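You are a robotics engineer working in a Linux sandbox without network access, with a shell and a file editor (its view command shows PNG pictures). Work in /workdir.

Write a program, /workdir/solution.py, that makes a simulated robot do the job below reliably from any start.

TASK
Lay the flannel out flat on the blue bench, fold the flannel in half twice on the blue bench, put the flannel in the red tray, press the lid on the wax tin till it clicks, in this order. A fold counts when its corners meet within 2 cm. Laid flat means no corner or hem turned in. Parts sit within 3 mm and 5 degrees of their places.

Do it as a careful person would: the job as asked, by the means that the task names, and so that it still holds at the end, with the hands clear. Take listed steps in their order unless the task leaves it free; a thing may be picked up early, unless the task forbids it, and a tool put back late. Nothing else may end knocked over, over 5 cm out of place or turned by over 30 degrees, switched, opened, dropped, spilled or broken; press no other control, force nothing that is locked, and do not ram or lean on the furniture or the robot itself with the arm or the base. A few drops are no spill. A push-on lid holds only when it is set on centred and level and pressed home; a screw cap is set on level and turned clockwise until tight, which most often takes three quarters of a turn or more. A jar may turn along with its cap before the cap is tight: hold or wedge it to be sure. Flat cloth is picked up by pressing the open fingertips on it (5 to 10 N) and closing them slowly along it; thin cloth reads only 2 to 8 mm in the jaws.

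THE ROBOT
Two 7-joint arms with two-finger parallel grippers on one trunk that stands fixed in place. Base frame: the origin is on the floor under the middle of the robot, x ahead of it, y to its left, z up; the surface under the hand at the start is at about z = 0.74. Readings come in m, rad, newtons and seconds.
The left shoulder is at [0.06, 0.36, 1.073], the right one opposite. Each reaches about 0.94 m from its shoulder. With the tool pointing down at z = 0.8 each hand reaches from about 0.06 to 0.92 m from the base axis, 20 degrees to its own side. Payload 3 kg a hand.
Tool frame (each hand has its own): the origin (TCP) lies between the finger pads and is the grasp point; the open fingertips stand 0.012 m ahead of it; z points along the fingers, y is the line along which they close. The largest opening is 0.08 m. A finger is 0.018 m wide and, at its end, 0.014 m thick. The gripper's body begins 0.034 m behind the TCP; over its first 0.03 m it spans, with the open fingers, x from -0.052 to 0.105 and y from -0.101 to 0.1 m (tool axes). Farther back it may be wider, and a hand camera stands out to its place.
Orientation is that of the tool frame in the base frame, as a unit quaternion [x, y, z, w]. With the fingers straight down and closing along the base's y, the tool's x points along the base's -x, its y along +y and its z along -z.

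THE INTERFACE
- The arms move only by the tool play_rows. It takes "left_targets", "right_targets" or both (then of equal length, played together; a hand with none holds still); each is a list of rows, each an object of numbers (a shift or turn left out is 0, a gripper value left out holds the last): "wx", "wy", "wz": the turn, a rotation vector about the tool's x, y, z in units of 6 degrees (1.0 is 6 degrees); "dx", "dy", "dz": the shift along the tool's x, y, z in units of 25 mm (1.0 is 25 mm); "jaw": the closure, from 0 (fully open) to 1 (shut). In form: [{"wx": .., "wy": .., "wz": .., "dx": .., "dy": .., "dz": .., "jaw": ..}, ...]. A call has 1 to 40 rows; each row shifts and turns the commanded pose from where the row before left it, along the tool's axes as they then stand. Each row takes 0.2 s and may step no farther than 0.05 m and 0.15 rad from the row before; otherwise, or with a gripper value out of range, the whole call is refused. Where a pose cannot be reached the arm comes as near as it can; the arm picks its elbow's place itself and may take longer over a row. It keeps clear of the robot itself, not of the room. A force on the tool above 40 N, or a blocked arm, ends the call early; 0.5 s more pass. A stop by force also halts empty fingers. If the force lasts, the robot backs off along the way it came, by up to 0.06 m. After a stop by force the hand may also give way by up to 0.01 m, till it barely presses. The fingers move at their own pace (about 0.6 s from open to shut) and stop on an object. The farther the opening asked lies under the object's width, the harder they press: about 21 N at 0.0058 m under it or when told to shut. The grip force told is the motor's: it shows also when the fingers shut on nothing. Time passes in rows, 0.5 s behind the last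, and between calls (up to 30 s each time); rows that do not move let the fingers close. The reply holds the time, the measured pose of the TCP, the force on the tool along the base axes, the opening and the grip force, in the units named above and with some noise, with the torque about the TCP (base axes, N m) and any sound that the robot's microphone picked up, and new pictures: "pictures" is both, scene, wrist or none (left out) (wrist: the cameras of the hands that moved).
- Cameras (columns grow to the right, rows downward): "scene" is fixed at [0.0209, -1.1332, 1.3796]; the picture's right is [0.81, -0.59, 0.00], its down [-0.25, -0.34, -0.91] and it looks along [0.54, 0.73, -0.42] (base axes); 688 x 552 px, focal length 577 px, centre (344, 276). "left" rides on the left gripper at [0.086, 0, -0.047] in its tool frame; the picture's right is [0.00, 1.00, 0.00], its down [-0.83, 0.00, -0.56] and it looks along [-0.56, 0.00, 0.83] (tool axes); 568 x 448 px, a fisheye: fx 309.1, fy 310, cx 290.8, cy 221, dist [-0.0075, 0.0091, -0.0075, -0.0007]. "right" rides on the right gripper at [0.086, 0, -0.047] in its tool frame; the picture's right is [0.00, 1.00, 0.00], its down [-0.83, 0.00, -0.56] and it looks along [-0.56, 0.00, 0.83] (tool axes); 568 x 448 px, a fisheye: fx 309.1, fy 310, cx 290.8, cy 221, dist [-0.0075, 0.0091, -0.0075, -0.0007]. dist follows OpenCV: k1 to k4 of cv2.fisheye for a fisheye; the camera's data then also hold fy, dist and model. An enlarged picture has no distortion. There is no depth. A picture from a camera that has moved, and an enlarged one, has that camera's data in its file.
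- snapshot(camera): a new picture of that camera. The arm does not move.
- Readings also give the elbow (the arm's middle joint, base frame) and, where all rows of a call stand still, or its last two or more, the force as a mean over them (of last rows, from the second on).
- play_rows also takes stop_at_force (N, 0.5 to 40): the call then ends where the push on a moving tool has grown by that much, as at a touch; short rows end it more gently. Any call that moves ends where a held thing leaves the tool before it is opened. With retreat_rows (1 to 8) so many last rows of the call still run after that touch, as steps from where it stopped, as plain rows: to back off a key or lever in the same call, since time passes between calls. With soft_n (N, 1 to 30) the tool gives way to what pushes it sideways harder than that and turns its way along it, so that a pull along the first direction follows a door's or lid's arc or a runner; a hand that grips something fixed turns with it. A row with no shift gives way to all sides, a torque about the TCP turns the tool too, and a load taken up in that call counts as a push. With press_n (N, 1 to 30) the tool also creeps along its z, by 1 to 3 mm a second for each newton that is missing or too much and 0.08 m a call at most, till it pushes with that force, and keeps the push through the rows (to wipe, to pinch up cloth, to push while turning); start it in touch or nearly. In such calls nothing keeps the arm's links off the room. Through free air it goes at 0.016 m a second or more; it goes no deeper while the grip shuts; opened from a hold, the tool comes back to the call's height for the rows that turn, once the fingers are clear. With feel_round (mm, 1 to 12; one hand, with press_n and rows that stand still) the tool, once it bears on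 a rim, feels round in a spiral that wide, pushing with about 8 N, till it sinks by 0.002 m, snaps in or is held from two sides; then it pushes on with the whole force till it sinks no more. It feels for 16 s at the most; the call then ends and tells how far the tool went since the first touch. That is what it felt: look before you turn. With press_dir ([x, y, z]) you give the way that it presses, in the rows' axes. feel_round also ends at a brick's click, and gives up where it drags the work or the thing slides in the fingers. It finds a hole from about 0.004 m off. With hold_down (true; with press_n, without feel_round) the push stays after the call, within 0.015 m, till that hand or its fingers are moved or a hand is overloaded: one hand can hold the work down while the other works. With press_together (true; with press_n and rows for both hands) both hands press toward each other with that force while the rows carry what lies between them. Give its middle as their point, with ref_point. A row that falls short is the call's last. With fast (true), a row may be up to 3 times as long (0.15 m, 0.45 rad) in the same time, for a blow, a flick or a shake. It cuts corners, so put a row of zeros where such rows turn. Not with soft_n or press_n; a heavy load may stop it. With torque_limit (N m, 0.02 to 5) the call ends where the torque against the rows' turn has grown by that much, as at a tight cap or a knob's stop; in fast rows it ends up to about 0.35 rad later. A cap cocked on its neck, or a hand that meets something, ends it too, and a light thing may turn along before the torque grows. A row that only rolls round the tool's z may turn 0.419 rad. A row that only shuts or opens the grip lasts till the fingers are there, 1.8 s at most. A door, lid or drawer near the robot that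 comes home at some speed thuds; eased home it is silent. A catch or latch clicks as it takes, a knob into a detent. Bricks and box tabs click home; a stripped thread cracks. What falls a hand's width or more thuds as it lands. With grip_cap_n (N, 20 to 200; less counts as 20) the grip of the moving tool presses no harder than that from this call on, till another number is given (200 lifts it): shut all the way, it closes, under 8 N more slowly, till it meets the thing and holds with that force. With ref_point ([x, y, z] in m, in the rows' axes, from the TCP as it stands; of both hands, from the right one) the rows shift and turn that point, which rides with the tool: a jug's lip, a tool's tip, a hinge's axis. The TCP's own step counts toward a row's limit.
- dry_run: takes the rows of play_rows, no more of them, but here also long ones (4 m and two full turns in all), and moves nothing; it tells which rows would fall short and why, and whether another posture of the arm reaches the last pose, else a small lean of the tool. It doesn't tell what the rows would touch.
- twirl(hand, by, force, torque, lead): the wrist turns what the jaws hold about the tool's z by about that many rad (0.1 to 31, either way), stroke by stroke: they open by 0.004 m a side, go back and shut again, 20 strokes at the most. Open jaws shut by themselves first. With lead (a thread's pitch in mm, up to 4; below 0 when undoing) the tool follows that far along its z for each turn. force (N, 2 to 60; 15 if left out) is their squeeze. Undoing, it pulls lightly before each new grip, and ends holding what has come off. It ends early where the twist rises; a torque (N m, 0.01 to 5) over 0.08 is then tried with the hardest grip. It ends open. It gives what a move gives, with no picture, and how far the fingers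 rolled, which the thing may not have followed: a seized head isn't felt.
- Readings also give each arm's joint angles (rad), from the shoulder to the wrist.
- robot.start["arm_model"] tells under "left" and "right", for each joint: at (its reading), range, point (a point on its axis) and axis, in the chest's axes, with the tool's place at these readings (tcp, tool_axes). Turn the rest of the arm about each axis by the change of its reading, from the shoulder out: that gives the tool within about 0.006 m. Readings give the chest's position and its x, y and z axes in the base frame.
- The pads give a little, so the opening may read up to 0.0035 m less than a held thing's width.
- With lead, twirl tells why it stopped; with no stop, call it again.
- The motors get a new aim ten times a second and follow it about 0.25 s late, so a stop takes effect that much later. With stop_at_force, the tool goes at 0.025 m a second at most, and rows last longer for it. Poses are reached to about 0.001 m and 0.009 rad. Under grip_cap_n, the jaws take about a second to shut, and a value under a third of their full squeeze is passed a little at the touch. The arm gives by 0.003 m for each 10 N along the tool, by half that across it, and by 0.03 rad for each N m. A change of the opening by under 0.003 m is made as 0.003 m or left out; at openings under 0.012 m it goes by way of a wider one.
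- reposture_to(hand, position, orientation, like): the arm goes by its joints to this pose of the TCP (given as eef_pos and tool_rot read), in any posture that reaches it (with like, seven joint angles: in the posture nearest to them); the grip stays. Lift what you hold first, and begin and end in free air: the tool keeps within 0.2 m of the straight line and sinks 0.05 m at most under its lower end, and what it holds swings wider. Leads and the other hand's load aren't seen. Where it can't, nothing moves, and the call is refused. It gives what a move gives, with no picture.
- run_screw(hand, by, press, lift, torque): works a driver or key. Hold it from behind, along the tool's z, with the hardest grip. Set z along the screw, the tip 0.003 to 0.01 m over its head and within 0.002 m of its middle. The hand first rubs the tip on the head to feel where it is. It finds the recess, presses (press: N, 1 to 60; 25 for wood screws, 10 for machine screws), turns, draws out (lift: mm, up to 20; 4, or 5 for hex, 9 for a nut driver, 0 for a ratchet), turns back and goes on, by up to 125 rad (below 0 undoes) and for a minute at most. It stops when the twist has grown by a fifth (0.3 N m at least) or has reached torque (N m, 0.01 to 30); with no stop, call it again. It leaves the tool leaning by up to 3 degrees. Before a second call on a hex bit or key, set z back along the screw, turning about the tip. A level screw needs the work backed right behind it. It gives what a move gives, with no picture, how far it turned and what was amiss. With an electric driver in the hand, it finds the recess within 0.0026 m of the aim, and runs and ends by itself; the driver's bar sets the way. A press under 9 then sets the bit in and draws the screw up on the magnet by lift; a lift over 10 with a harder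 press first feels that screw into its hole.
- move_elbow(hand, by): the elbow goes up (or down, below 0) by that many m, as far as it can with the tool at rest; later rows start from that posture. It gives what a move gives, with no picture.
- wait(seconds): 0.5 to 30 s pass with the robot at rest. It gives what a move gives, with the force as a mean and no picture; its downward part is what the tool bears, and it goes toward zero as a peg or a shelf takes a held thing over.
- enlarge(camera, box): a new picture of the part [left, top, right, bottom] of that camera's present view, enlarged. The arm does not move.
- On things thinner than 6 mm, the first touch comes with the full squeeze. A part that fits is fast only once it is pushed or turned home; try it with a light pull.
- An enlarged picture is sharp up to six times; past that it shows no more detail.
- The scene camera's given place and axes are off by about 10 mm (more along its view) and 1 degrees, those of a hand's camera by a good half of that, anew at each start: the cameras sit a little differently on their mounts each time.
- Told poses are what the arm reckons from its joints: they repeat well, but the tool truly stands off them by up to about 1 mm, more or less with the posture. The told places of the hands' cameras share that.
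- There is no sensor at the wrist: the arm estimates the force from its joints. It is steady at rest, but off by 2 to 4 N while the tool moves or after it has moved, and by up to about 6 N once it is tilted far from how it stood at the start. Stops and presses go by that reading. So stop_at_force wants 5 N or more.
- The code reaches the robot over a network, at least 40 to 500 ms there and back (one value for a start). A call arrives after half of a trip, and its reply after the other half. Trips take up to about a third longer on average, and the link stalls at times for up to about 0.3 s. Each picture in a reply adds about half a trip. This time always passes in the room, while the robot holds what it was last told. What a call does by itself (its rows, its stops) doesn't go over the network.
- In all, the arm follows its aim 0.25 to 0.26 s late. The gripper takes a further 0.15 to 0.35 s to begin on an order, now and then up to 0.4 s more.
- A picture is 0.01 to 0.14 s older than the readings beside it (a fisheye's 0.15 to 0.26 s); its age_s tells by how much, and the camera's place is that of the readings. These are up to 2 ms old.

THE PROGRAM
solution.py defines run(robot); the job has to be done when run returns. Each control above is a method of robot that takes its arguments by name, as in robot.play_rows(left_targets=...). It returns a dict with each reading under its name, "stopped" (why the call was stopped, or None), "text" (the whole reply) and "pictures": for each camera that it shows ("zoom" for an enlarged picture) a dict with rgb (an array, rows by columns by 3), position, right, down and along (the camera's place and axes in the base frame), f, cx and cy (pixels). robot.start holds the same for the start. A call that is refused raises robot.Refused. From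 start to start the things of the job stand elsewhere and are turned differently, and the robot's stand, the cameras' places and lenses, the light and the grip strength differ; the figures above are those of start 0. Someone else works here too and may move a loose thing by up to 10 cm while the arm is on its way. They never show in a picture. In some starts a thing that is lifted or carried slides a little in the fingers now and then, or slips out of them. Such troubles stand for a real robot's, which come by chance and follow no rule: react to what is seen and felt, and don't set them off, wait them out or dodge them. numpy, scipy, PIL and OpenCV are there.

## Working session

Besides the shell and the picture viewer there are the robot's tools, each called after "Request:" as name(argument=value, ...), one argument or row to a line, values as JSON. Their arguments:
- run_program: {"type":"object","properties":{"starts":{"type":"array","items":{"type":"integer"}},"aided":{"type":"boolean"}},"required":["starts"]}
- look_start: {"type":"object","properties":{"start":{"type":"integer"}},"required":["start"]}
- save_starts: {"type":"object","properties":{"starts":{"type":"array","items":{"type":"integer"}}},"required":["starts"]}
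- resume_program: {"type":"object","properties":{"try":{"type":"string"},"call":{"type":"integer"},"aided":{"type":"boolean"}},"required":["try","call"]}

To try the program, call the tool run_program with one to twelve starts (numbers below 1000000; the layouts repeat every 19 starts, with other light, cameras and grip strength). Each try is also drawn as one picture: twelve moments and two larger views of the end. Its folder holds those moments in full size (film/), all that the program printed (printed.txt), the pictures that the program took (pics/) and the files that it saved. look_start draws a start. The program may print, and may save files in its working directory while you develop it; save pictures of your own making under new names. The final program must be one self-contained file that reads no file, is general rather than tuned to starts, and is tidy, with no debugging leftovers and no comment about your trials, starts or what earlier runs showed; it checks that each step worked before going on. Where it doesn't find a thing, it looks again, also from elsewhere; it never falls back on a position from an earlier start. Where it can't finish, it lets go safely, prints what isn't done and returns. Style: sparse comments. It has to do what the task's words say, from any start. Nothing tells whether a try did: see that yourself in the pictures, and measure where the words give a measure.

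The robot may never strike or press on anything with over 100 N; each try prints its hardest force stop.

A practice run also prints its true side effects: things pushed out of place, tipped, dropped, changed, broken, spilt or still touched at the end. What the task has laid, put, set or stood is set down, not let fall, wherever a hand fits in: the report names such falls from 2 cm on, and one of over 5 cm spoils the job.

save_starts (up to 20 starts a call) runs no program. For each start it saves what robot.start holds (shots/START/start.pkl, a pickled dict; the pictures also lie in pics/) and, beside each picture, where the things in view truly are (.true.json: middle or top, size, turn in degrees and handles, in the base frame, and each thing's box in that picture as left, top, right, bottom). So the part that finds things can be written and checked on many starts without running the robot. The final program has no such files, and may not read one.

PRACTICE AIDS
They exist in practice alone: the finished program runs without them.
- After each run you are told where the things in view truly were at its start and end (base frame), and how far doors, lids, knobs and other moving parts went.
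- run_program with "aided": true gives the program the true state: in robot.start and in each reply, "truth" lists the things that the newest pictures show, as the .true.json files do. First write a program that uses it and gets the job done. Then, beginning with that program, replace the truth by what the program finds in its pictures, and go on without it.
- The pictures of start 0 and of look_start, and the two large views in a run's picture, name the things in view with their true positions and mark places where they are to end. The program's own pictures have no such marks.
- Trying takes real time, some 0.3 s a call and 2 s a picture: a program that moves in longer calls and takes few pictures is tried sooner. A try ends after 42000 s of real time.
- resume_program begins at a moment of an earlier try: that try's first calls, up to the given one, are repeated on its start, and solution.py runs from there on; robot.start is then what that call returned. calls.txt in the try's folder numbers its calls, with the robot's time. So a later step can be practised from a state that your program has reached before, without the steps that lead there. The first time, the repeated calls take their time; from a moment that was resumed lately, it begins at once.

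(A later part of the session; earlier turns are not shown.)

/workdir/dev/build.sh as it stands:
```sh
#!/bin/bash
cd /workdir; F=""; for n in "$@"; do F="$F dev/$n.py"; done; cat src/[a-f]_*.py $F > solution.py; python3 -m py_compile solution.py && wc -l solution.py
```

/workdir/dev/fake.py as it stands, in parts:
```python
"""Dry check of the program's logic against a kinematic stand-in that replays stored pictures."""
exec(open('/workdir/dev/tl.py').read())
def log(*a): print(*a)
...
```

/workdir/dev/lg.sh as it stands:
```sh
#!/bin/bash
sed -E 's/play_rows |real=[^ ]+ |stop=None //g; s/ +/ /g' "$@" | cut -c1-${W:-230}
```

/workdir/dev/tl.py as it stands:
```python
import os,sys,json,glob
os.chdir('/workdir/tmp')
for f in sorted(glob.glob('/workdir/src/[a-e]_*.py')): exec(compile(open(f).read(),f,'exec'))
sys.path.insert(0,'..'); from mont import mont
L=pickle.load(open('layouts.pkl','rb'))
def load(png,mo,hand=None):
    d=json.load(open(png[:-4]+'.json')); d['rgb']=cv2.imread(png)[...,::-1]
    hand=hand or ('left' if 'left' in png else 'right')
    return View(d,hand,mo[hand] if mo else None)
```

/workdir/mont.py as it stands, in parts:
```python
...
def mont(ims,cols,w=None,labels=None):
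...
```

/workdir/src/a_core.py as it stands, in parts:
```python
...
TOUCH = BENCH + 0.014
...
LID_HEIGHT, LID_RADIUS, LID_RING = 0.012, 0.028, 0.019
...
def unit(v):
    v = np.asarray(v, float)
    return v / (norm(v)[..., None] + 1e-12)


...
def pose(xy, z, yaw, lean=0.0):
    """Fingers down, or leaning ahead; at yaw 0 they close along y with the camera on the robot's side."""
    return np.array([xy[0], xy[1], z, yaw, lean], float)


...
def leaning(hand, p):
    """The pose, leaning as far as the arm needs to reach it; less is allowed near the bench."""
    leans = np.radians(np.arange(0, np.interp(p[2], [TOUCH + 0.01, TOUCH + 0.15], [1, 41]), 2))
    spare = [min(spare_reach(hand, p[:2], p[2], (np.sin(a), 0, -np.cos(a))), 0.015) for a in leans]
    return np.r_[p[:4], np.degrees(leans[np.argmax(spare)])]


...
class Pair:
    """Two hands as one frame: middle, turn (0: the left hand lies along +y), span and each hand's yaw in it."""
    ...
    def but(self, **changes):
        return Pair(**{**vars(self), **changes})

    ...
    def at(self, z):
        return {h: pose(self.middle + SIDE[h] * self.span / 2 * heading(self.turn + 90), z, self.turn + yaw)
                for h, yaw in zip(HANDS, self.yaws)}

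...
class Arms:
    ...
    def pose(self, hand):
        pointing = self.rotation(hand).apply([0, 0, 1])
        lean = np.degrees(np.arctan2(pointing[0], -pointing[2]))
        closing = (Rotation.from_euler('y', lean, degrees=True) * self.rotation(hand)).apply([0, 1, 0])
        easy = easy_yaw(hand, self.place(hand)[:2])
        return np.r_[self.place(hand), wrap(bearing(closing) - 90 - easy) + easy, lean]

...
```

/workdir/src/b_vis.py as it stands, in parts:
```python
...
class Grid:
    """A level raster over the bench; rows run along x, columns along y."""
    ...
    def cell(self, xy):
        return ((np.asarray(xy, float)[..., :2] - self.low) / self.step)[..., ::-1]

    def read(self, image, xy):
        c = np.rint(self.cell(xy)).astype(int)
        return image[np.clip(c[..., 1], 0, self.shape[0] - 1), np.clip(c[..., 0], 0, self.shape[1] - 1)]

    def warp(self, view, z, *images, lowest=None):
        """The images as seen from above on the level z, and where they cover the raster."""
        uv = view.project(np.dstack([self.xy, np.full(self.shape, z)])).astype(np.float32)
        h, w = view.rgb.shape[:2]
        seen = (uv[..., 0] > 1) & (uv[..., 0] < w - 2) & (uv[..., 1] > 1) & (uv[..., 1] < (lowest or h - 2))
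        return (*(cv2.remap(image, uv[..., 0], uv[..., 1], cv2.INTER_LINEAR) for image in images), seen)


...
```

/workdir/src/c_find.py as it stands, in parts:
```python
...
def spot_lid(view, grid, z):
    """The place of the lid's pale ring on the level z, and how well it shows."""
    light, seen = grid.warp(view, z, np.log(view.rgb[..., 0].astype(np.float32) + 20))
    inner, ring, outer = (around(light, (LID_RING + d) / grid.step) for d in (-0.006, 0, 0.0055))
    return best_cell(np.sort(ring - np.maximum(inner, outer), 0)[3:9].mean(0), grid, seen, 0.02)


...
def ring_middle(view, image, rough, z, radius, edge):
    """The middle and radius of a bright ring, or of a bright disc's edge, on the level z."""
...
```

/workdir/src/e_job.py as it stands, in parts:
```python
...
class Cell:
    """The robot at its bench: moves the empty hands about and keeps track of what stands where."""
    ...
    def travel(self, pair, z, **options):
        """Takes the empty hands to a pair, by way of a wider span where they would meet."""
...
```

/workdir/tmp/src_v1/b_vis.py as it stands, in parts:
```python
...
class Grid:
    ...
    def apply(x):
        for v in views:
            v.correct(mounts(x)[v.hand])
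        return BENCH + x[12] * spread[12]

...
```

```bash
cd /workdir; ls runs/010_start6/pics/*scene.png runs/010_start3/pics/*scene.png; grep -A1 -E "^#(8[4-9]|9[0-9]) " runs/010_start6/log.txt | W=200 dev/lg.sh | grep -v '^--'; cat mont.py
```

```text
runs/010_start3/pics/000_scene.png
runs/010_start3/pics/020_scene.png
runs/010_start3/pics/037_scene.png
runs/010_start3/pics/056_scene.png
runs/010_start3/pics/074_scene.png
runs/010_start3/pics/089_scene.png
runs/010_start6/pics/000_scene.png
runs/010_start6/pics/019_scene.png
runs/010_start6/pics/036_scene.png
runs/010_start6/pics/055_scene.png
runs/010_start6/pics/071_scene.png
runs/010_start6/pics/088_scene.png
runs/010_start6/pics/104_scene.png
runs/010_start6/pics/120_scene.png
#84 t=240.9 l:[ 0.5688 0.0789 1.0789 -90.0004 -0.5673] F[-1.9, -2.7, 2.3] w0.0449 g0.1 r:[ 0.568 -0.222 1.0772 89.8371 -0.4055] F[1.5, 1.2, -0.8] w0.0454 g0.1
 TRUE [[0.722, 0.087, 0.741], [0.659, -0.229, 0.744], [0.396, -0.181, 0.741], [0.453, -0.004, 0.741]] 0.83 0.768
#85 t=245.3 l:[ 0.7053 0.0571 0.8414 -7.7954 0.3351] F[-1.1, -0.6, 0.1] w0.0449 g0.0 r:[ 0.6537 -0.1912 0.8407 -7.6822 0.3583] F[-0.1, 2.4, -1.1] w0.0454 g0.1
 TRUE [[0.722, 0.087, 0.741], [0.659, -0.229, 0.744], [0.396, -0.181, 0.741], [0.453, -0.004, 0.741]] 0.83 0.768
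#86 t=247.6 l:[ 0.7045 0.0588 0.7652 -7.3385 -0.0073] F[0.0, -0.7, 0.3] w0.0449 g0.0 r:[ 0.6527 -0.1909 0.7661 -7.5674 -0.0227] F[0.1, 2.5, -0.1] w0.0454 g0.2
#87 t=249.5 l:[ 0.7046 0.0588 0.7558 -7.3385 -0.0073] F[-0.8, -1.1, 2.7] w0.0449 g0.0 r:[ 0.6529 -0.192 0.7544 -7.5673 -0.0151] F[0.3, 2.0, 3.0] w0.0454 g0.4
#88 t=251.2 l:[ 0.702 0.0423 0.7541 -7.3384 0.107 ] F[-1.0, 3.0, 5.5] w0.0449 g0.0 r:[ 0.6564 -0.1762 0.7542 -7.6814 0.1066] F[0.8, -1.9, 5.7] w0.0452 g0.1
#89 t=253.8 l:[ 0.7014 0.0415 0.7541 -7.4534 0.2436] F[-1.0, 0.6, 6.4] w0.0026 g28.3 r:[ 0.6567 -0.1757 0.7543 -7.796 0.2364] F[0.4, 0.7, 7.0] w0.0026 g35.4
#90 t=255.3 l:[ 0.7009 0.0434 0.776 -7.3401 -0.3724] F[-1.4, -0.8, 1.0] w0.0026 g27.6 r:[ 0.6556 -0.1751 0.7764 -7.7966 -0.2519] F[1.2, -0.1, 1.2] w0.0026 g35.3
#91 t=259.0 l:[ 0.5493 -0.009 1.123 3.8986 -0.0078] F[-1.2, -2.0, 0.7] w0.0026 g28.0 r:[ 0.5505 -0.2327 1.1233 4.0131 -0.2291] F[0.8, 0.4, 0.3] w0.0026 g34.8
#92 t=260.8 stop=stopped in row 4 (right hand): the force on the tool changed by as much as was asked; the commanded pose now lies on the row's line, as far along as t l:[ 0.5492 -0.0005 1.1235 3.7839
TAUT 0.24080008305646405 4.05 was 0.22269378106402926
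#93 t=264.3 l:[ 0.3065 0.0441 1.0885 3.7839 -0.0038] F[-1.5, -2.4, 0.0] w0.0026 g28.1 r:[ 0.3073 -0.189 1.0884 3.8985 0.2291] F[1.6, 0.2, 0.5] w0.0026 g34.6
 TRUE [[0.321, 0.047, 1.059], [0.32, -0.196, 1.06], [0.297, -0.235, 0.806], [0.284, 0.063, 0.802]] 0.2 1.092
#94 t=269.7 l:[0.7065 0.0441 0.7644 4.1283 0.1311] F[-0.4, -2.3, 1.1] w0.0026 g27.8 r:[ 0.7047 -0.1875 0.7634 3.8986 -0.1185] F[0.4, 1.6, 0.0] w0.0026 g35.1
#95 t=271.7 l:[0.7064 0.0443 0.7579 4.1281 0.1269] F[0.6, -2.0, 1.3] w0.0026 g27.7 r:[ 0.7046 -0.1877 0.7547 3.8985 -0.1146] F[0.8, 0.1, 2.0] w0.0026 g34.8
#96 t=273.8 l:[0.7064 0.0442 0.758 4.1281 0.1269] F[0.7, -2.0, 1.4] w0.0452 g0.0 r:[ 0.7047 -0.1877 0.7546 3.7841 -0.1184] F[0.8, 1.7, -1.0] w0.0452 g0.0
#97 t=275.6 l:[0.7055 0.0672 0.7541 4.1283 0.1311] F[0.1, -1.5, 2.5] w0.0454 g0.0 r:[ 0.7048 -0.2101 0.7542 3.7839 -0.0038] F[1.3, 5.1, 5.5] w0.0452 g0.2
#98 t=279.9 l:[ 0.5387 0.0755 1.0791 -89.8375 -0.1625] F[0.8, -0.2, 1.1] w0.0452 g0.1 r:[ 0.5387 -0.2226 1.0777 90.1616 -0.2428] F[0.6, 2.2, 0.7] w0.0452 g0.1
 TRUE [[0.719, 0.089, 0.741], [0.718, -0.244, 0.743], [0.421, -0.238, 0.741], [0.443, 0.035, 0.741]] 0.96 0.756
import cv2,numpy as np,sys
def mont(ims,cols,w=None,labels=None):
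    out=[]
    for i,im in enumerate(ims):
        if isinstance(im,str): im=cv2.imread(im)
        if w: im=cv2.resize(im,(w,int(im.shape[0]*w/im.shape[1])),interpolation=cv2.INTER_AREA if w<im.shape[1] else cv2.INTER_CUBIC)
        im=im.copy()
        cv2.putText(im,str(labels[i] if labels else i),(4,16),0,0.55,(255,255,255),2);cv2.putText(im,str(labels[i] if labels else i),(4,16),0,0.55,(0,0,0),1)
        out.append(im)
    H=max(i.shape[0] for i in out);W=max(i.shape[1] for i in out)
    rows=(len(out)+cols-1)//cols
    M=np.zeros((H*rows,W*cols,3),np.uint8)
    for i,im in enumerate(out):
        M[i//cols*H:i//cols*H+im.shape[0],i%cols*W:i%cols*W+im.shape[1]]=im
    return M
if __name__=='__main__':
    import os
    cv2.imwrite(sys.argv[1],mont(sys.argv[4:],int(sys.argv[2]),int(sys.argv[3]),[os.path.basename(a)[:-4] for a in sys.argv[4:]]))
```

```bash
cd /workdir; P=runs/010_start6/pics; ls $P | grep png | tail -12; python3 mont.py tmp/m.png 3 640 $P/120_scene.png $P/120_left.png $P/120_right.png $(ls $P/*_left.png | tail -1) $(ls $P/*_right.png | tail -1) runs/010_start3/pics/056_scene.png
```

```text
104_left.png
104_right.png
104_scene.png
109_left.png
109_right.png
111_left.png
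111_right.png
120_left.png
120_right.png
120_scene.png
125_left.png
125_right.png
```

View /workdir/tmp/m.png

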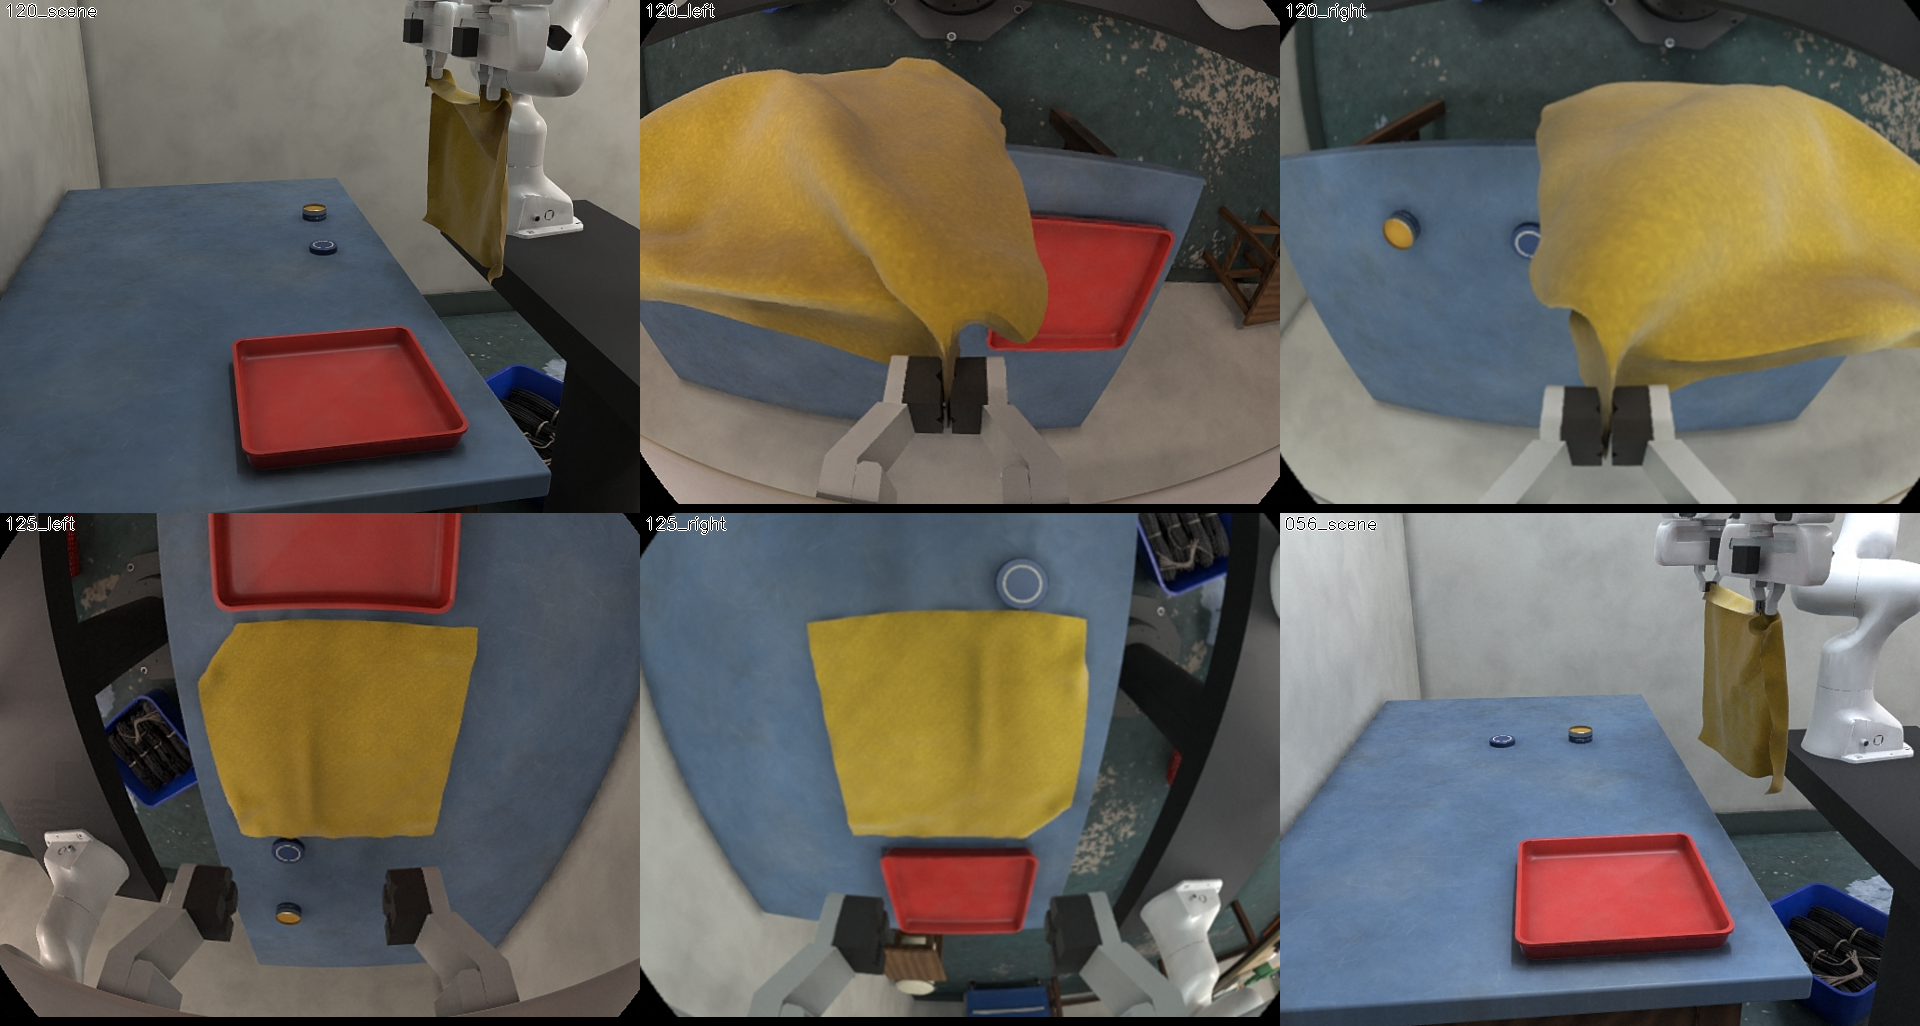

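```bash
cd /workdir; cat > dev/t8.py <<'E'
exec(open('/workdir/dev/tl.py').read())
for n in range(19):
    T=L[n]; edge=T['blue bench']['top'][0]-.3375
    tr=np.array(T['red tray']['centre'][:2]); tin=np.array(T['wax tin']['centre'][:2]); lid=np.array(T['wax tin lid']['centre'][:2])
    print(n,'edge %.3f'%edge,'tray',(tr-[edge,0]).round(3),'tin',(tin-[edge,0]).round(3),'lid',(lid-[edge,0]).round(3),'corr tin %.3f lid %.3f'%(tr[1]-.1225-tin[1]-.026,tr[1]-.1225-lid[1]-.028), 'bench y',round(T['blue bench']['top'][1],2),T['blue bench']['size'][:2])
E
python3 dev/t8.py
cat > dev/t9.py <<'E'
exec(open('/workdir/dev/tl.py').read())
ims=[]
for r in ('010_start4','010_start6','010_start0'):
    mo=pickle.load(open(f'/workdir/runs/{r}/cal.pkl','rb'))[0]
    v=load(f'/workdir/runs/{r}/pics/002_left.png',mo)
    g=Grid([0.0,-0.5],[0.6,0.4],0.0015)
    im=g.warp(v,0.74,v.rgb)[0][...,::-1].copy()
    im=np.clip(im*1.8,0,255).astype(np.uint8)
    for x in (0.1,0.15,0.2,0.25,0.3): 
        p=g.cell([x,-0.5]).astype(int); cv2.line(im,(0,p[1]),(60,p[1]),(0,255,0)); cv2.putText(im,str(x),(62,p[1]+4),0,.4,(0,255,0))
    ims.append(im)
cv2.imwrite('m.png',mont(ims,3))
E
python3 dev/t9.py
```

```text
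0 edge 0.259 tray [0.191 0.28 ] tin [ 0.099 -0.33 ] lid [ 0.358 -0.331] corr tin 0.462 lid 0.461 bench y -0.15 [1.18, 0.675]
1 edge 0.360 tray [0.19 0.23] tin [ 0.072 -0.412] lid [ 0.182 -0.353] corr tin 0.493 lid 0.432 bench y -0.2 [1.18, 0.675]
2 edge 0.310 tray [0.19 0.23] tin [ 0.078 -0.311] lid [ 0.202 -0.31 ] corr tin 0.392 lid 0.389 bench y -0.2 [1.18, 0.675]
3 edge 0.410 tray [0.19 0.18] tin [ 0.188 -0.466] lid [ 0.36  -0.459] corr tin 0.498 lid 0.488 bench y -0.25 [1.18, 0.675]
4 edge 0.260 tray [0.19 0.23] tin [ 0.163 -0.297] lid [ 0.148 -0.439] corr tin 0.378 lid 0.518 bench y -0.2 [1.18, 0.675]
5 edge 0.310 tray [0.19 0.23] tin [ 0.426 -0.397] lid [ 0.084 -0.346] corr tin 0.479 lid 0.425 bench y -0.2 [1.18, 0.675]
6 edge 0.360 tray [0.19 0.23] tin [ 0.106 -0.47 ] lid [ 0.12  -0.277] corr tin 0.551 lid 0.357 bench y -0.2 [1.18, 0.675]
7 edge 0.310 tray [0.19 0.23] tin [ 0.163 -0.463] lid [ 0.351 -0.418] corr tin 0.544 lid 0.497 bench y -0.2 [1.18, 0.675]
8 edge 0.360 tray [0.19 0.23] tin [ 0.084 -0.372] lid [ 0.224 -0.392] corr tin 0.454 lid 0.472 bench y -0.2 [1.18, 0.675]
9 edge 0.360 tray [0.19 0.23] tin [ 0.3   -0.537] lid [ 0.13  -0.338] corr tin 0.619 lid 0.417 bench y -0.2 [1.18, 0.675]
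10 edge 0.360 tray [0.19 0.23] tin [ 0.118 -0.474] lid [ 0.272 -0.371] corr tin 0.555 lid 0.451 bench y -0.2 [1.18, 0.675]
11 edge 0.360 tray [0.19 0.23] tin [ 0.35  -0.318] lid [ 0.334 -0.444] corr tin 0.399 lid 0.523 bench y -0.2 [1.18, 0.675]
12 edge 0.360 tray [0.19 0.23] tin [ 0.067 -0.401] lid [ 0.346 -0.279] corr tin 0.483 lid 0.359 bench y -0.2 [1.18, 0.675]
13 edge 0.410 tray [0.19 0.13] tin [ 0.222 -0.435] lid [ 0.336 -0.594] corr tin 0.416 lid 0.573 bench y -0.3 [1.18, 0.675]
14 edge 0.410 tray [0.19 0.18] tin [ 0.205 -0.327] lid [ 0.122 -0.468] corr tin 0.358 lid 0.498 bench y -0.25 [1.18, 0.675]
15 edge 0.310 tray [0.19 0.23] tin [ 0.31  -0.433] lid [ 0.126 -0.407] corr tin 0.514 lid 0.486 bench y -0.2 [1.18, 0.675]
16 edge 0.310 tray [0.19 0.18] tin [ 0.132 -0.4  ] lid [ 0.243 -0.379] corr tin 0.431 lid 0.408 bench y -0.25 [1.18, 0.675]
17 edge 0.260 tray [0.19 0.28] tin [ 0.156 -0.295] lid [ 0.255 -0.375] corr tin 0.426 lid 0.504 bench y -0.15 [1.18, 0.675]
18 edge 0.260 tray [0.19 0.28] tin [ 0.114 -0.206] lid [ 0.129 -0.34 ] corr tin 0.338 lid 0.470 bench y -0.15 [1.18, 0.675]
```

View /workdir/tmp/m.png

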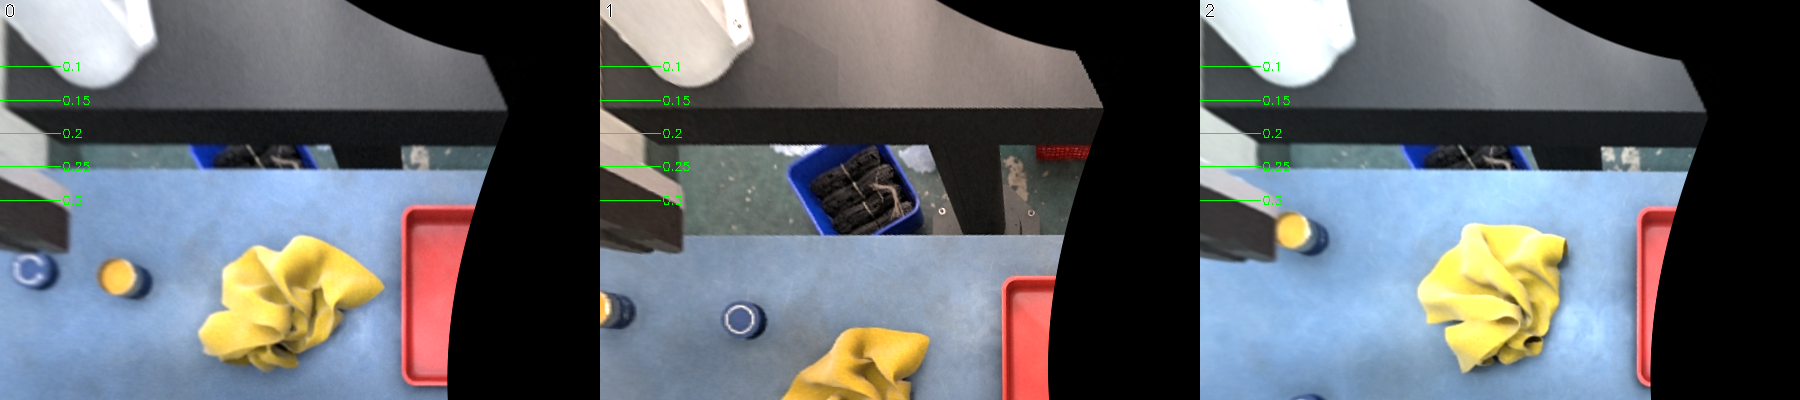

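```bash
cd /workdir; cat > dev/q1.py <<'E'


def run(robot):
    cell = Cell(robot)
    arms = cell.arms
    def dry(*path):
        rows = arms.rows([{h: leaning(h, p) for h, p in g.items()} for g in path], step=0.06)
        r = robot.dry_run(**{h + '_targets': x for h, x in rows.items()})
        return len(rows['left']), r
    first = True
    for yaws, span in (([0, 0], 0.225), ([-90, 90], 0.3), ([-180, 180], 0.3)):
        for y in (-0.04, -0.09, -0.14):
            p = Pair([0.21, y], 0, span, yaws)
            cell.travel(p, TOUCH + 0.37)
            n, r = dry(p.at(TOUCH + 0.07))
            if first: print(r.keys()); first = False
            print(yaws, y, arms.pose('left'), arms.pose('right'), n, r['text'][:420])
    for span in (0.222, 0.216, 0.21):
        for turn in (0, 8, -8, 15, -15):
            p = Pair([0.55, -0.1], turn, span, [0, 0])
            cell.travel(Pair([0.55, -0.1], 0, 0.24, [0, 0]), TOUCH + 0.2) if turn == 0 else None
            n, r = dry(p.at(TOUCH + 0.1), p.but(middle=[0.72, -0.1]).at(TOUCH + 0.01), p.but(middle=[0.32, -0.1]).at(TOUCH + 0.01))
            print(span, turn, n, r['text'][:200])
E
dev/build.sh q1
```

```text
1163 solution.py
```

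Request:
run_program(
  starts=[4],
  aided=true,
)

```text
start 4: the program ran to its end; ended at 32 s after 36 calls; force stops 0; side effects: none; picture: runs/011_start4/film.png
truly, at the start (base frame, m): flannel middle [0.476, -0.074, 0.761], its own corners [[0.494, -0.081, 0.741], [0.528, -0.174, 0.741], [0.436, -0.155, 0.741], [0.43, 0.077, 0.741]], 29% lying open; blue bench top [0.598, -0.2, 0.74], turned -90.0 degrees; red tray top [0.45, 0.23, 0.744], turned -90.0 degrees; wax tin middle [0.423, -0.297, 0.753], turned 60.0 degrees; wax tin lid middle [0.408, -0.439, 0.746], turned 87.0 degrees; red tray middle [0.45, 0.23, 0.755], turned -90.0 degrees
truly, at the end (base frame, m): flannel middle [0.476, -0.074, 0.761], its own corners [[0.494, -0.081, 0.741], [0.528, -0.174, 0.741], [0.436, -0.155, 0.741], [0.43, 0.077, 0.741]], 29% lying open; blue bench top [0.598, -0.2, 0.74], turned -90.0 degrees; red tray top [0.45, 0.23, 0.744], turned -90.0 degrees; wax tin middle [0.423, -0.297, 0.753], turned 60.0 degrees; wax tin lid middle [0.408, -0.439, 0.746], turned 87.0 degrees; red tray middle [0.45, 0.23, 0.755], turned -90.0 degrees
(row 2: the arm would meet the robot's body; short by 0.022 m and 0.0 rad; another posture of the arm reaches the last pose)
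[-90, 90] -0.04 [  0.2095   0.1095   1.124  -89.8381  -0.0807] [ 0.2097 -0.1892  1.1239 90.1625  0.1625] 6 right hand would fall short: row 4, 5, 6 (row 4: joint 2, 4 at its end (1 is at the shoulder); short by 0.049 m and 0.0 rad; another posture of the arm reaches the last pose)
[-90, 90] -0.09 [  0.2105   0.0603   1.1238 -89.8371  -0.2437] [ 0.2102 -0.2396  1.124  90.1621 -0.0005] 6 right hand would fall short: row 2, 3, 4, 5, 6 (row 2: the arm would meet the robot's body; short by 0.007 m and 0.0 rad; another posture of the arm reaches the last pose)
[-90, 90] -0.14 [  0.2097   0.0095   1.1238 -90.3233   0.4045] [ 0.2093 -0.2908  1.1238 89.6756 -0.4054] 5 right hand would fall short: row 2, 3, 4, 5 (row 2: the arm would meet the robot's body; short by 0.045 m and 0.0 rad; no clear posture reaches the last pose from here; it does with the tool turned by [-0.192, 0.192, 0.0] rad about the base axes)
[-180, 180] -0.04 [   0.2097    0.1097    1.1246 -179.7707    0.1148] [  0.21    -0.1909   1.1238 179.8856   0.2291] 6 right hand would fall short: row 4, 5, 6 (row 4: joint 2, 4 at its end (1 is at the shoulder); short by 0.051 m and 0.0 rad; another posture of the arm reaches the last pose)
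[-180, 180] -0.09 [   0.2095    0.0606    1.1239 -180.3438    0.001 ] [  0.2098  -0.2401   1.1234 179.9995   0.2292] 5 right hand would fall short: row 2, 3, 4, 5 (row 2: joint 2, 4 at its end (1 is at the shoulder); short by 0.016 m and 0.0 rad; another posture of the arm reaches the last pose)
[-180, 180] -0.14 [   0.2102    0.0101    1.1242 -179.656     0.1153] [  0.2104  -0.2898   1.1241 180.0003  -0.3438] 6 right hand would fall short: row 2, 3, 4, 5, 6 (row 2: the arm would meet the robot's body; short by 0.029 m and 0.0 rad; no clear posture reaches the last pose from here; it does with the tool turned by [-0.262, 0.0, 0.0] rad about the base axes)
0.222 0 13 every row is in reach
0.222 8 13 every row is in reach
0.222 -8 13 every row is in reach
0.222 15 13 every row is in reach
0.222 -15 13 every row is in reach
0.216 0 13 every row is in reach
0.216 8 13 every row is in reach
0.216 -8 13 every row is in reach
0.216 15 13 every row is in reach
0.216 -15 13 every row is in reach
0.21 0 13 every row is in reach
0.21 8 13 every row is in reach
0.21 -8 13 every row is in reach
0.21 15 13 every row is in reach
0.21 -15 13 every row is in reach
```

```bash
cd /workdir; head -5 runs/011_start4/printed.txt | cut -c1-420; grep -E "TEXT" runs/010_start*/log.txt | grep -v "real" | cut -c1-330 | grep -i short | head; grep -B1 -E "TEXT.*short" runs/010_start[0-6]/log.txt | grep '#' | W=220 dev/lg.sh | head
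```

```text
dict_keys(['stopped', 'text', 'right hand would fall short', 'truth', 'pictures'])
[0, 0] -0.04 [0.2099 0.0725 1.124  0.1146 0.    ] [ 0.2114 -0.1524  1.1245  0.1146  0.    ] 6 right hand would fall short: row 6 (row 6: joint 4 at its end (1 is at the shoulder); short by 0.05 m and 0.0 rad; another posture of the arm reaches the last pose)
[0, 0] -0.09 [0.2094 0.0234 1.1236 0.1146 0.0001] [ 0.2094 -0.2021  1.1234  0.1146  0.    ] 5 right hand would fall short: row 3, 4, 5 (row 3: joint 2, 4 at its end (1 is at the shoulder); short by 0.046 m and 0.0 rad; another posture of the arm reaches the last pose)
[0, 0] -0.14 [ 0.21   -0.0282  1.1237 -0.3438  0.0003] [ 0.2091 -0.2525  1.124  -0.3438  0.0003] 6 right hand would fall short: row 2, 3, 4, 5, 6 (row 2: the arm would meet the robot's body; short by 0.022 m and 0.0 rad; another posture of the arm reaches the last pose)
[-90, 90] -0.04 [  0.2095   0.1095   1.124  -89.8381  -0.0807] [ 0.2097 -0.1892  1.1239 90.1625  0.1625] 6 right hand would fall short: row 4, 5, 6 (row 4: joint 2, 4 at its end (1 is at the shoulder); short by 0.049 m and 0.0 rad; another posture of the arm reaches the last pose)
runs/010_start2/log.txt:    TEXT left hand out of reach, approached as far as the arm can: row 2 (row 2: the arm would meet the other arm; short by 0.022 m and 0.0 rad)
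runs/010_start3/log.txt:    TEXT left hand out of reach, approached as far as the arm can: row 2 (row 2: the arm would meet the other arm; short by 0.011 m and 0.0 rad)
runs/010_start3/log.txt:    TEXT left hand out of reach, approached as far as the arm can: row 12 (row 12: the arm would meet the other arm; short by 0.021 m and 0.0 rad)
runs/010_start6/log.txt:    TEXT left hand out of reach, approached as far as the arm can: row 12 (row 12: the arm would meet the other arm; short by 0.008 m and 0.052 rad)
runs/010_start6/log.txt:    TEXT left hand out of reach, approached as far as the arm can: row 1 (row 1: the arm would meet the other arm; short by 0.018 m and 0.0 rad)
runs/010_start6/log.txt:    TEXT left hand out of reach, approached as far as the arm can: row 1 (row 1: the arm would meet the other arm; short by 0.011 m and 0.0 rad)
runs/010_start3/log.txt-#12 t=33.8 l:[ 0.5402 -0.0614 0.8431 -29.6562 -0.1107] F[0.1, -1.3, -0.7] w0.0024 g22.4 r:[ 0.6402 -0.1729 0.8553 149.8715 -0.3616] F[-1.5, 0.9, -0.8] w0.0046 g15.8
runs/010_start3/log.txt-#68 t=199.2 l:[ 0.6107 -0.0704 0.8954 17.7189 -0.0176] F[1.4, -1.9, -0.7] w0.0029 g6.1 r:[ 0.667 -0.2771 0.8802 20.8447 0.4299] F[-0.3, 0.5, 1.3] w0.0025 g21.6
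runs/010_start6/log.txt-#9 t=25.9 stop=stopped in row 1 (left hand): the arm was blocked (arm near the other arm); the commanded pose is now the measured one l:[ 0.5142 -0.0488 0.7564 -0.3434 0.3434] F[-0.9, -0.3, 0.2] w
runs/010_start6/log.txt-#10 t=27.2 l:[ 0.5142 -0.0496 0.7889 -0.3435 0.2288] F[-0.4, 0.1, 1.1] w0.0026 g35.1 r:[ 0.7023 -0.1406 0.8041 179.0847 0.6857] F[0.6, 1.7, -0.8] w0.0051 g33.1
```

```bash
cd /workdir; for s in 8 13; do echo == $s; grep -E "^#|^FOUND|TEXT" runs/010_start$s/log.txt | sed -E 's/play_rows |real=[^ ]+ |stop=None //g; s/l:\[[^]]*\] F\[[^]]*\] w[^ ]+ g[^ ]+ //; s/ +/ /g' | cut -c1-190 | sed -n '4,32p'; done; cat runs/010_start8/calls.txt | cut -c1-150 | sed -n 12,20p
```

```text
== 8
#4 t=15.3 r:[ 0.5866 -0.3936 0.831 131.4818 -0.2559] F[1.0, 0.6, 0.4] w0.0801 g0.0
#5 t=20.7 r:[ 0.5869 -0.3935 0.8313 -48.774 0.3603] F[0.9, 0.7, 0.4] w0.0801 g0.0
FOUND [array([ 0.5838, -0.3918]), array([ 0.5848, -0.3943])] [ 0.5843 -0.393 ] {'wax tin': [0.444, -0.372, 0.753], 'wax tin lid': [0.584, -0.392, 0.746]}
#6 t=21.7 r:[ 0.5832 -0.3933 0.7802 -48.7742 -0.0473] F[1.7, -0.1, 0.0] w0.0801 g0.1
#7 t=22.9 r:[ 0.5841 -0.3929 0.7551 -48.7742 -0.0473] F[0.9, -0.4, 0.9] w0.0801 g0.0
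#8 t=24.6 r:[ 0.5841 -0.3929 0.7552 -48.7742 -0.0473] F[0.9, -0.5, 1.0] w0.0551 g29.4
#9 t=25.5 r:[ 0.5844 -0.3935 0.8394 -48.7742 -0.0473] F[1.0, -0.5, -0.7] w0.0551 g29.0
#10 t=27.1 r:[ 0.446 -0.3748 0.8477 -48.4137 -0.0575] F[1.1, -1.1, -0.7] w0.0551 g29.1
#11 t=32.6 r:[ 0.4462 -0.3743 0.8478 131.0742 -0.1043] F[2.3, -1.0, 0.7] w0.0551 g29.0
FOUND [array([ 0.4446, -0.3735]), array([ 0.444 , -0.3716])] [ 0.4443 -0.3725] {'wax tin': [0.444, -0.372, 0.753], 'wax tin lid': [0.446, -0.375, 0.839]}
#12 t=34.0 r:[ 0.445 -0.373 0.7851 131.5863 -0.1045] F[1.8, 0.2, 1.0] w0.0551 g28.7
#13 t=35.8 r:[ 0.4449 -0.3732 0.7803 131.5861 -0.0105] F[2.2, -0.1, 5.2] w0.0551 g28.6
#14 t=53.5 r:[ 0.4419 -0.3738 0.7742 130.8204 0.7473] F[2.5, -2.3, 6.3] w0.0549 g28.7
#15 t=55.3 r:[ 0.4423 -0.3737 0.7741 131.4365 0.6373] F[5.6, -1.4, 9.3] w0.0549 g28.9
#16 t=57.1 r:[ 0.4418 -0.3739 0.7733 131.4841 0.7414] F[-0.5, -2.6, 27.7] w0.0549 g29.4
 TEXT heard: snap
#17 t=59.3 r:[ 0.4417 -0.374 0.7732 131.437 0.7418] F[0.4, -0.4, 1.0] w0.075 g0.1
#18 t=60.6 r:[ 0.4437 -0.3717 0.8324 131.3294 -0.3505] F[1.0, -0.5, -1.3] w0.075 g0.0
#19 t=62.1 r:[ 0.4441 -0.3722 0.797 131.4345 -0.0102] F[0.2, -0.6, -1.3] w0.0 g20.9
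#20 t=64.3 r:[ 0.4444 -0.3728 0.7823 131.4345 -0.0102] F[-1.4, 0.7, 12.9] w0.0 g20.7
#21 t=66.5 r:[ 0.4446 -0.3727 0.7821 131.4339 0.1415] F[-5.1, -0.2, 29.9] w0.0 g20.9
#22 t=67.9 stop=stopped in row 5 (right hand): the force on the tool passed its limit at 42 N (the readings are from after the stop); the commanded pose is now the me r:[ 0.445 -0.3726 0.782
#23 t=69.3 r:[ 0.445 -0.3732 0.8392 131.3299 0.0945] F[1.4, -0.6, -1.0] w0.0 g0.0
== 13
#4 t=15.3 r:[ 0.752 -0.5981 0.8325 116.2441 -0.0237] F[-0.6, 1.5, 0.7] w0.0799 g0.0
#5 t=20.8 r:[ 0.7523 -0.5985 0.833 -63.8532 0.0239] F[-0.6, 1.1, 0.6] w0.0799 g0.0
FOUND [array([ 0.7466, -0.5906]), array([ 0.7467, -0.5965])] [ 0.7466 -0.5936] {'wax tin': [0.632, -0.435, 0.753], 'wax tin lid': [0.747, -0.594, 0.746]}
#6 t=21.9 r:[ 0.7474 -0.593 0.7801 -64.4238 0.0359] F[0.0, 1.0, 1.3] w0.0799 g0.1
#7 t=23.2 r:[ 0.7462 -0.5937 0.7551 -63.8529 0.0366] F[-0.6, 0.1, -0.1] w0.0799 g0.0
#8 t=25.0 r:[ 0.7462 -0.5936 0.7551 -63.8529 0.0366] F[-0.6, 0.1, -0.2] w0.0544 g32.0
#9 t=26.1 r:[ 0.7462 -0.5943 0.8393 -63.8528 -0.1339] F[-1.1, 0.0, -0.2] w0.0544 g32.4
#10 t=28.1 r:[ 0.6347 -0.438 0.8472 -63.8529 0.0366] F[-0.3, 0.6, -0.1] w0.0544 g32.1
#11 t=33.6 r:[ 0.6351 -0.4381 0.8469 115.5762 0. ] F[-0.1, 0.3, 0.5] w0.0544 g32.4
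FOUND [array([ 0.6329, -0.4382]), array([ 0.6326, -0.4331])] [ 0.6328 -0.4356] {'wax tin': [0.632, -0.435, 0.753], 'wax tin lid': [0.635, -0.437, 0.838]}
#12 t=35.2 r:[ 0.6318 -0.4358 0.7864 116.1471 0. ] F[-1.3, 0.6, 0.8] w0.0544 g32.0
#13 t=37.1 r:[ 0.6324 -0.435 0.7748 116.1471 0. ] F[-1.0, -0.2, 1.3] w0.0544 g31.9
#14 t=54.3 r:[ 0.6356 -0.4353 0.774 115.321 0.3162] F[-0.8, 2.9, 7.7] w0.0544 g31.8
#15 t=56.2 r:[ 0.6361 -0.4351 0.7739 116.2444 0.0973] F[-3.5, 2.0, 16.1] w0.0544 g31.3
#16 t=58.1 r:[ 0.6357 -0.4351 0.773 116.2444 0.0973] F[-9.3, 3.0, 28.0] w0.0544 g31.9
 TEXT heard: snap
#17 t=60.2 r:[ 0.6359 -0.4353 0.7729 116.2444 0.0973] F[-1.4, -0.4, 1.8] w0.0755 g0.1
#18 t=61.8 r:[ 0.6311 -0.4359 0.8271 116.2444 0.0973] F[-0.1, 1.0, 0.2] w0.0755 g0.0
#19 t=63.2 r:[ 0.633 -0.4359 0.7968 115.8313 -0.1696] F[0.0, -0.2, 0.9] w0.0 g22.3
#20 t=65.4 r:[ 0.6327 -0.436 0.7821 115.831 0.0247] F[-3.5, 1.4, 8.7] w0.0 g22.9
#21 t=67.7 r:[ 0.6337 -0.436 0.7818 115.831 0.2189] F[-11.1, 1.3, 29.6] w0.0 g22.9
#22 t=69.5 stop=stopped in row 6 (right hand): the force on the tool passed its limit at 42 N (the readings are from after the stop); the commanded pose is now the me r:[ 0.6359 -0.4368 0.78
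#23 t=70.9 r:[ 0.6313 -0.4354 0.8381 115.8914 0.2794] F[-1.1, -0.9, -0.4] w0.0 g0.0
12 34.0 s play_rows
13 35.8 s play_rows
14 53.5 s play_rows
15 55.3 s play_rows
16 57.1 s play_rows
17 59.3 s play_rows
18 60.6 s play_rows
19 62.1 s play_rows
20 64.3 s play_rows
```

```bash
cd /workdir; P=runs/010_start8/pics; F=$(ls $P/*_right.png | sed -n '4,11p'); P=runs/010_start9/pics; G=$(ls $P/*_right.png | sed -n '8,11p'); python3 mont.py tmp/m.png 4 420 $F $G
```

```text
(no output)
```

View /workdir/tmp/m.png

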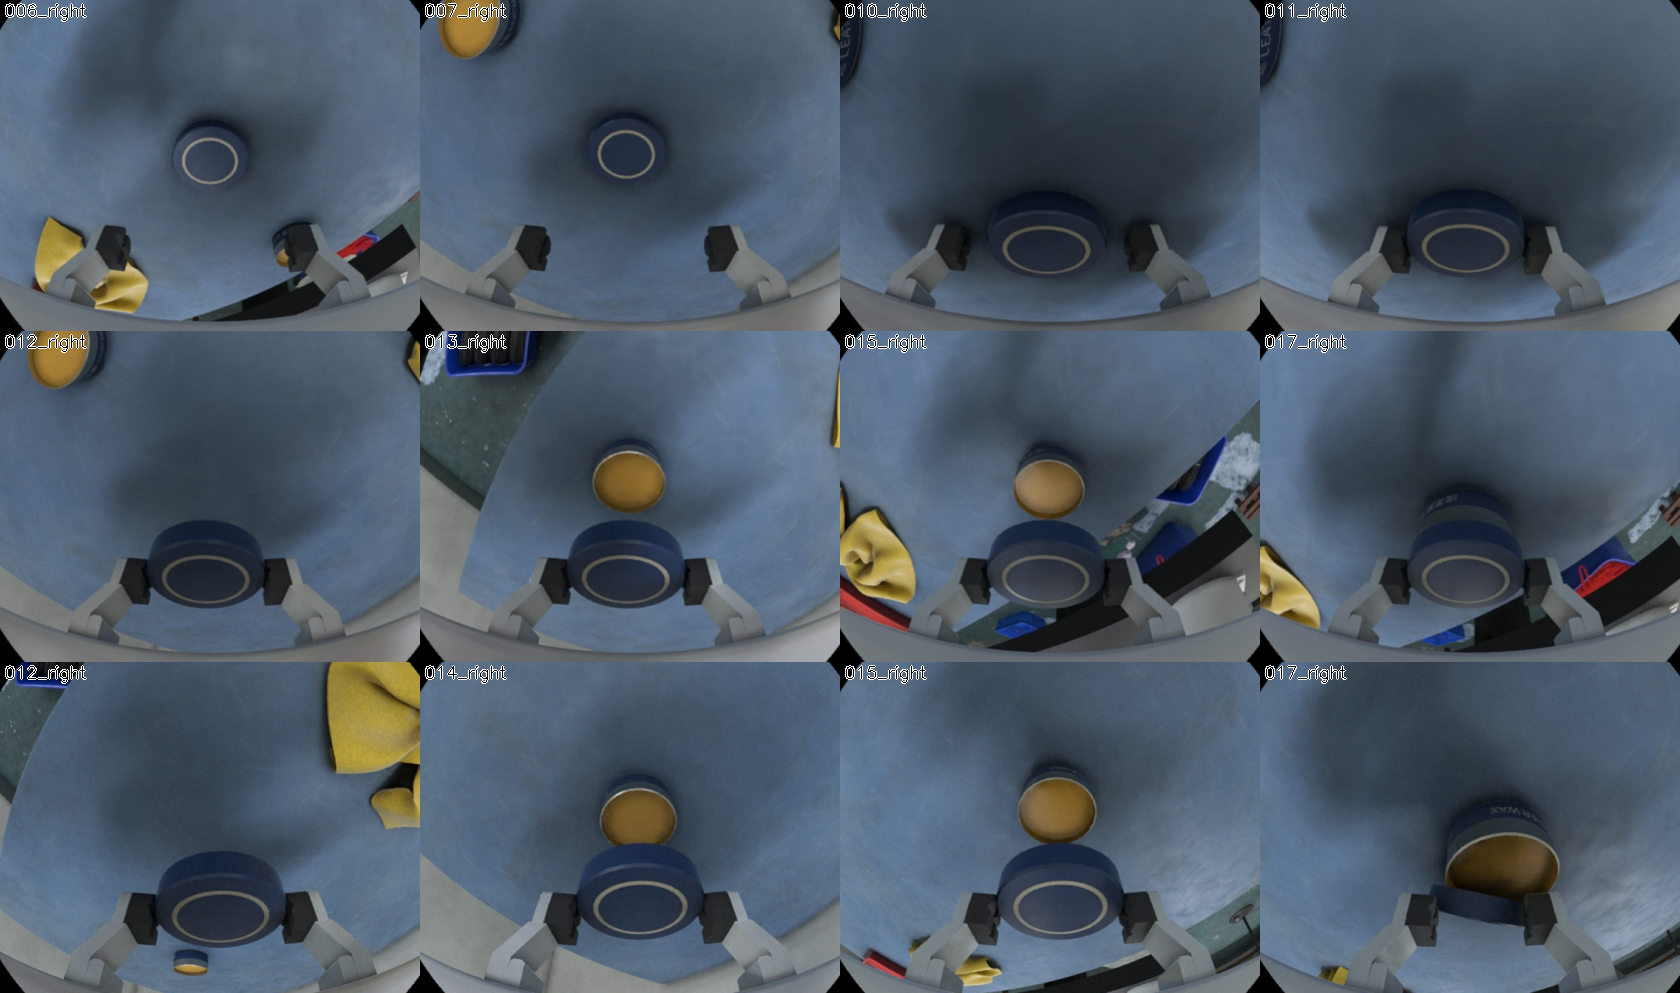

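```bash
cd /workdir; grep -E "^#|^FOUND|TEXT|RING" runs/010_start9/log.txt | sed -E 's/play_rows |real=[^ ]+ |stop=None //g; s/l:\[[^]]*\] F\[[^]]*\] w[^ ]+ g[^ ]+ //; s/ +/ /g' | cut -c1-230 | sed -n '9,22p'; cat > dev/t9.py <<'E'
exec(open('/workdir/dev/tl.py').read())
LOG=sys.stdout
for r,ns in (('010_start9',(10,11,12,14,15)),('010_start8',(10,11,12,13,15,17))):
    mo=pickle.load(open(f'/workdir/runs/{r}/cal.pkl','rb'))[0]
    for n in ns:
        f=f'/workdir/runs/{r}/pics/{n:03d}_right.png'
        if not os.path.exists(f): continue
        v=load(f,mo)
        T=Rotation.from_matrix(v.told_axes)*Rotation.from_matrix(np.c_[[0,1,0],unit([-.83,0,-.56]),unit([-.56,0,.83])]).inv()
        tcp=v.told_place-T.apply([.086,0,-.047])
        z=tcp[2]-0.003
        rough,score=spot_lid(v,Grid(tcp[:2]-.03,tcp[:2]+.03,.001),z)
        c,rad=ring_middle(v,v.rgb[...,0].astype(np.float32),rough,z,LID_RING,False)
        print(r,n,tcp,T.inv().apply([*(c-tcp[:2]),0])[:2],round(rad,4),round(score,2))
E
python3 dev/t9.py | grep -v RING
```

```text
#6 t=23.2 r:[ 0.4895 -0.3371 0.7792 -41.9428 -0.3869] F[-0.1, -0.9, 0.0] w0.08 g0.0
#7 t=24.5 r:[ 0.4897 -0.3371 0.7554 -41.9438 -0.082 ] F[0.6, -0.1, 0.2] w0.08 g0.0
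#8 t=26.2 r:[ 0.4897 -0.3371 0.7555 -41.9438 -0.082 ] F[0.6, -0.1, 0.1] w0.0548 g29.0
#9 t=27.4 r:[ 0.4882 -0.3372 0.8403 -41.4744 0.255 ] F[0.8, -0.6, 0.2] w0.0548 g28.9
#10 t=29.8 r:[ 0.6561 -0.5347 0.8468 -41.9438 -0.189 ] F[1.2, -0.2, -0.8] w0.0544 g28.0
RING [ 0.6545 -0.5306 0.0243] 0.00166
#11 t=35.4 r:[ 0.656 -0.5352 0.8466 138.0562 0.296 ] F[-0.1, -1.4, -0.8] w0.0544 g28.1
RING [ 0.6604 -0.5378 0.0243] 7e-05
FOUND [array([ 0.6545, -0.5306]), array([ 0.6604, -0.5378])] [ 0.6575 -0.5342] {'wax tin': [0.66, -0.537, 0.753], 'wax tin lid': [0.656, -0.535, 0.832]}
#12 t=37.2 stop=stopped in row 4 (right hand): the held thing left the tool; the commanded pose is now the measured one r:[ 0.6579 -0.5338 0.7869 138.4187 -0.2142] F[-0.8, -0.7, 2.8] w0.0288 g0.1
#13 t=39.1 r:[ 0.6583 -0.5344 0.7789 138.4185 -0.2549] F[-1.5, -2.9, 5.9] w0.0 g26.1
#14 t=56.1 r:[ 0.6581 -0.5372 0.7791 137.8012 0.0825] F[1.7, 1.1, 8.1] w0.0 g26.6
#15 t=58.1 r:[ 0.658 -0.5371 0.779 138.2699 -0.1225] F[0.0, 2.7, 15.4] w0.0 g26.5
#16 t=60.0 r:[ 0.6581 -0.537 0.7789 138.3091 -0.3108] F[-5.4, 4.5, 28.0] w0.0 g26.4
010_start9 10 [ 0.4901 -0.3367  0.7555] [0.0039 0.0001] 0.0181 0.21
010_start9 11 [ 0.4902 -0.3367  0.7556] [0.003 0.001] 0.0183 0.29
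010_start9 12 [ 0.4888 -0.3367  0.8401] [0.003 0.001] 0.0184 0.31
010_start9 14 [ 0.6569 -0.5341  0.8466] [-0.0424 -0.003 ] 0.0196 -0.01
010_start9 15 [ 0.6561 -0.5343  0.8465] [-0.0167  0.0077] 0.0214 -0.01
010_start8 10 [ 0.5845 -0.3935  0.7554] [-0.0029 -0.0004] 0.0196 0.41
010_start8 11 [ 0.5844 -0.3935  0.7554] [-0.0016 -0.0007] 0.0194 0.43
010_start8 12 [ 0.5846 -0.3943  0.8397] [-0.0016 -0.0007] 0.0194 0.43
010_start8 13 [ 0.4462 -0.3756  0.848 ] [-0.0016 -0.0007] 0.0193 0.43
010_start8 15 [ 0.4457 -0.3746  0.8478] [-0.0016 -0.0007] 0.0193 0.22
010_start8 17 [ 0.4447 -0.3731  0.785 ] [-0.0016 -0.0007] 0.0193 0.19
```

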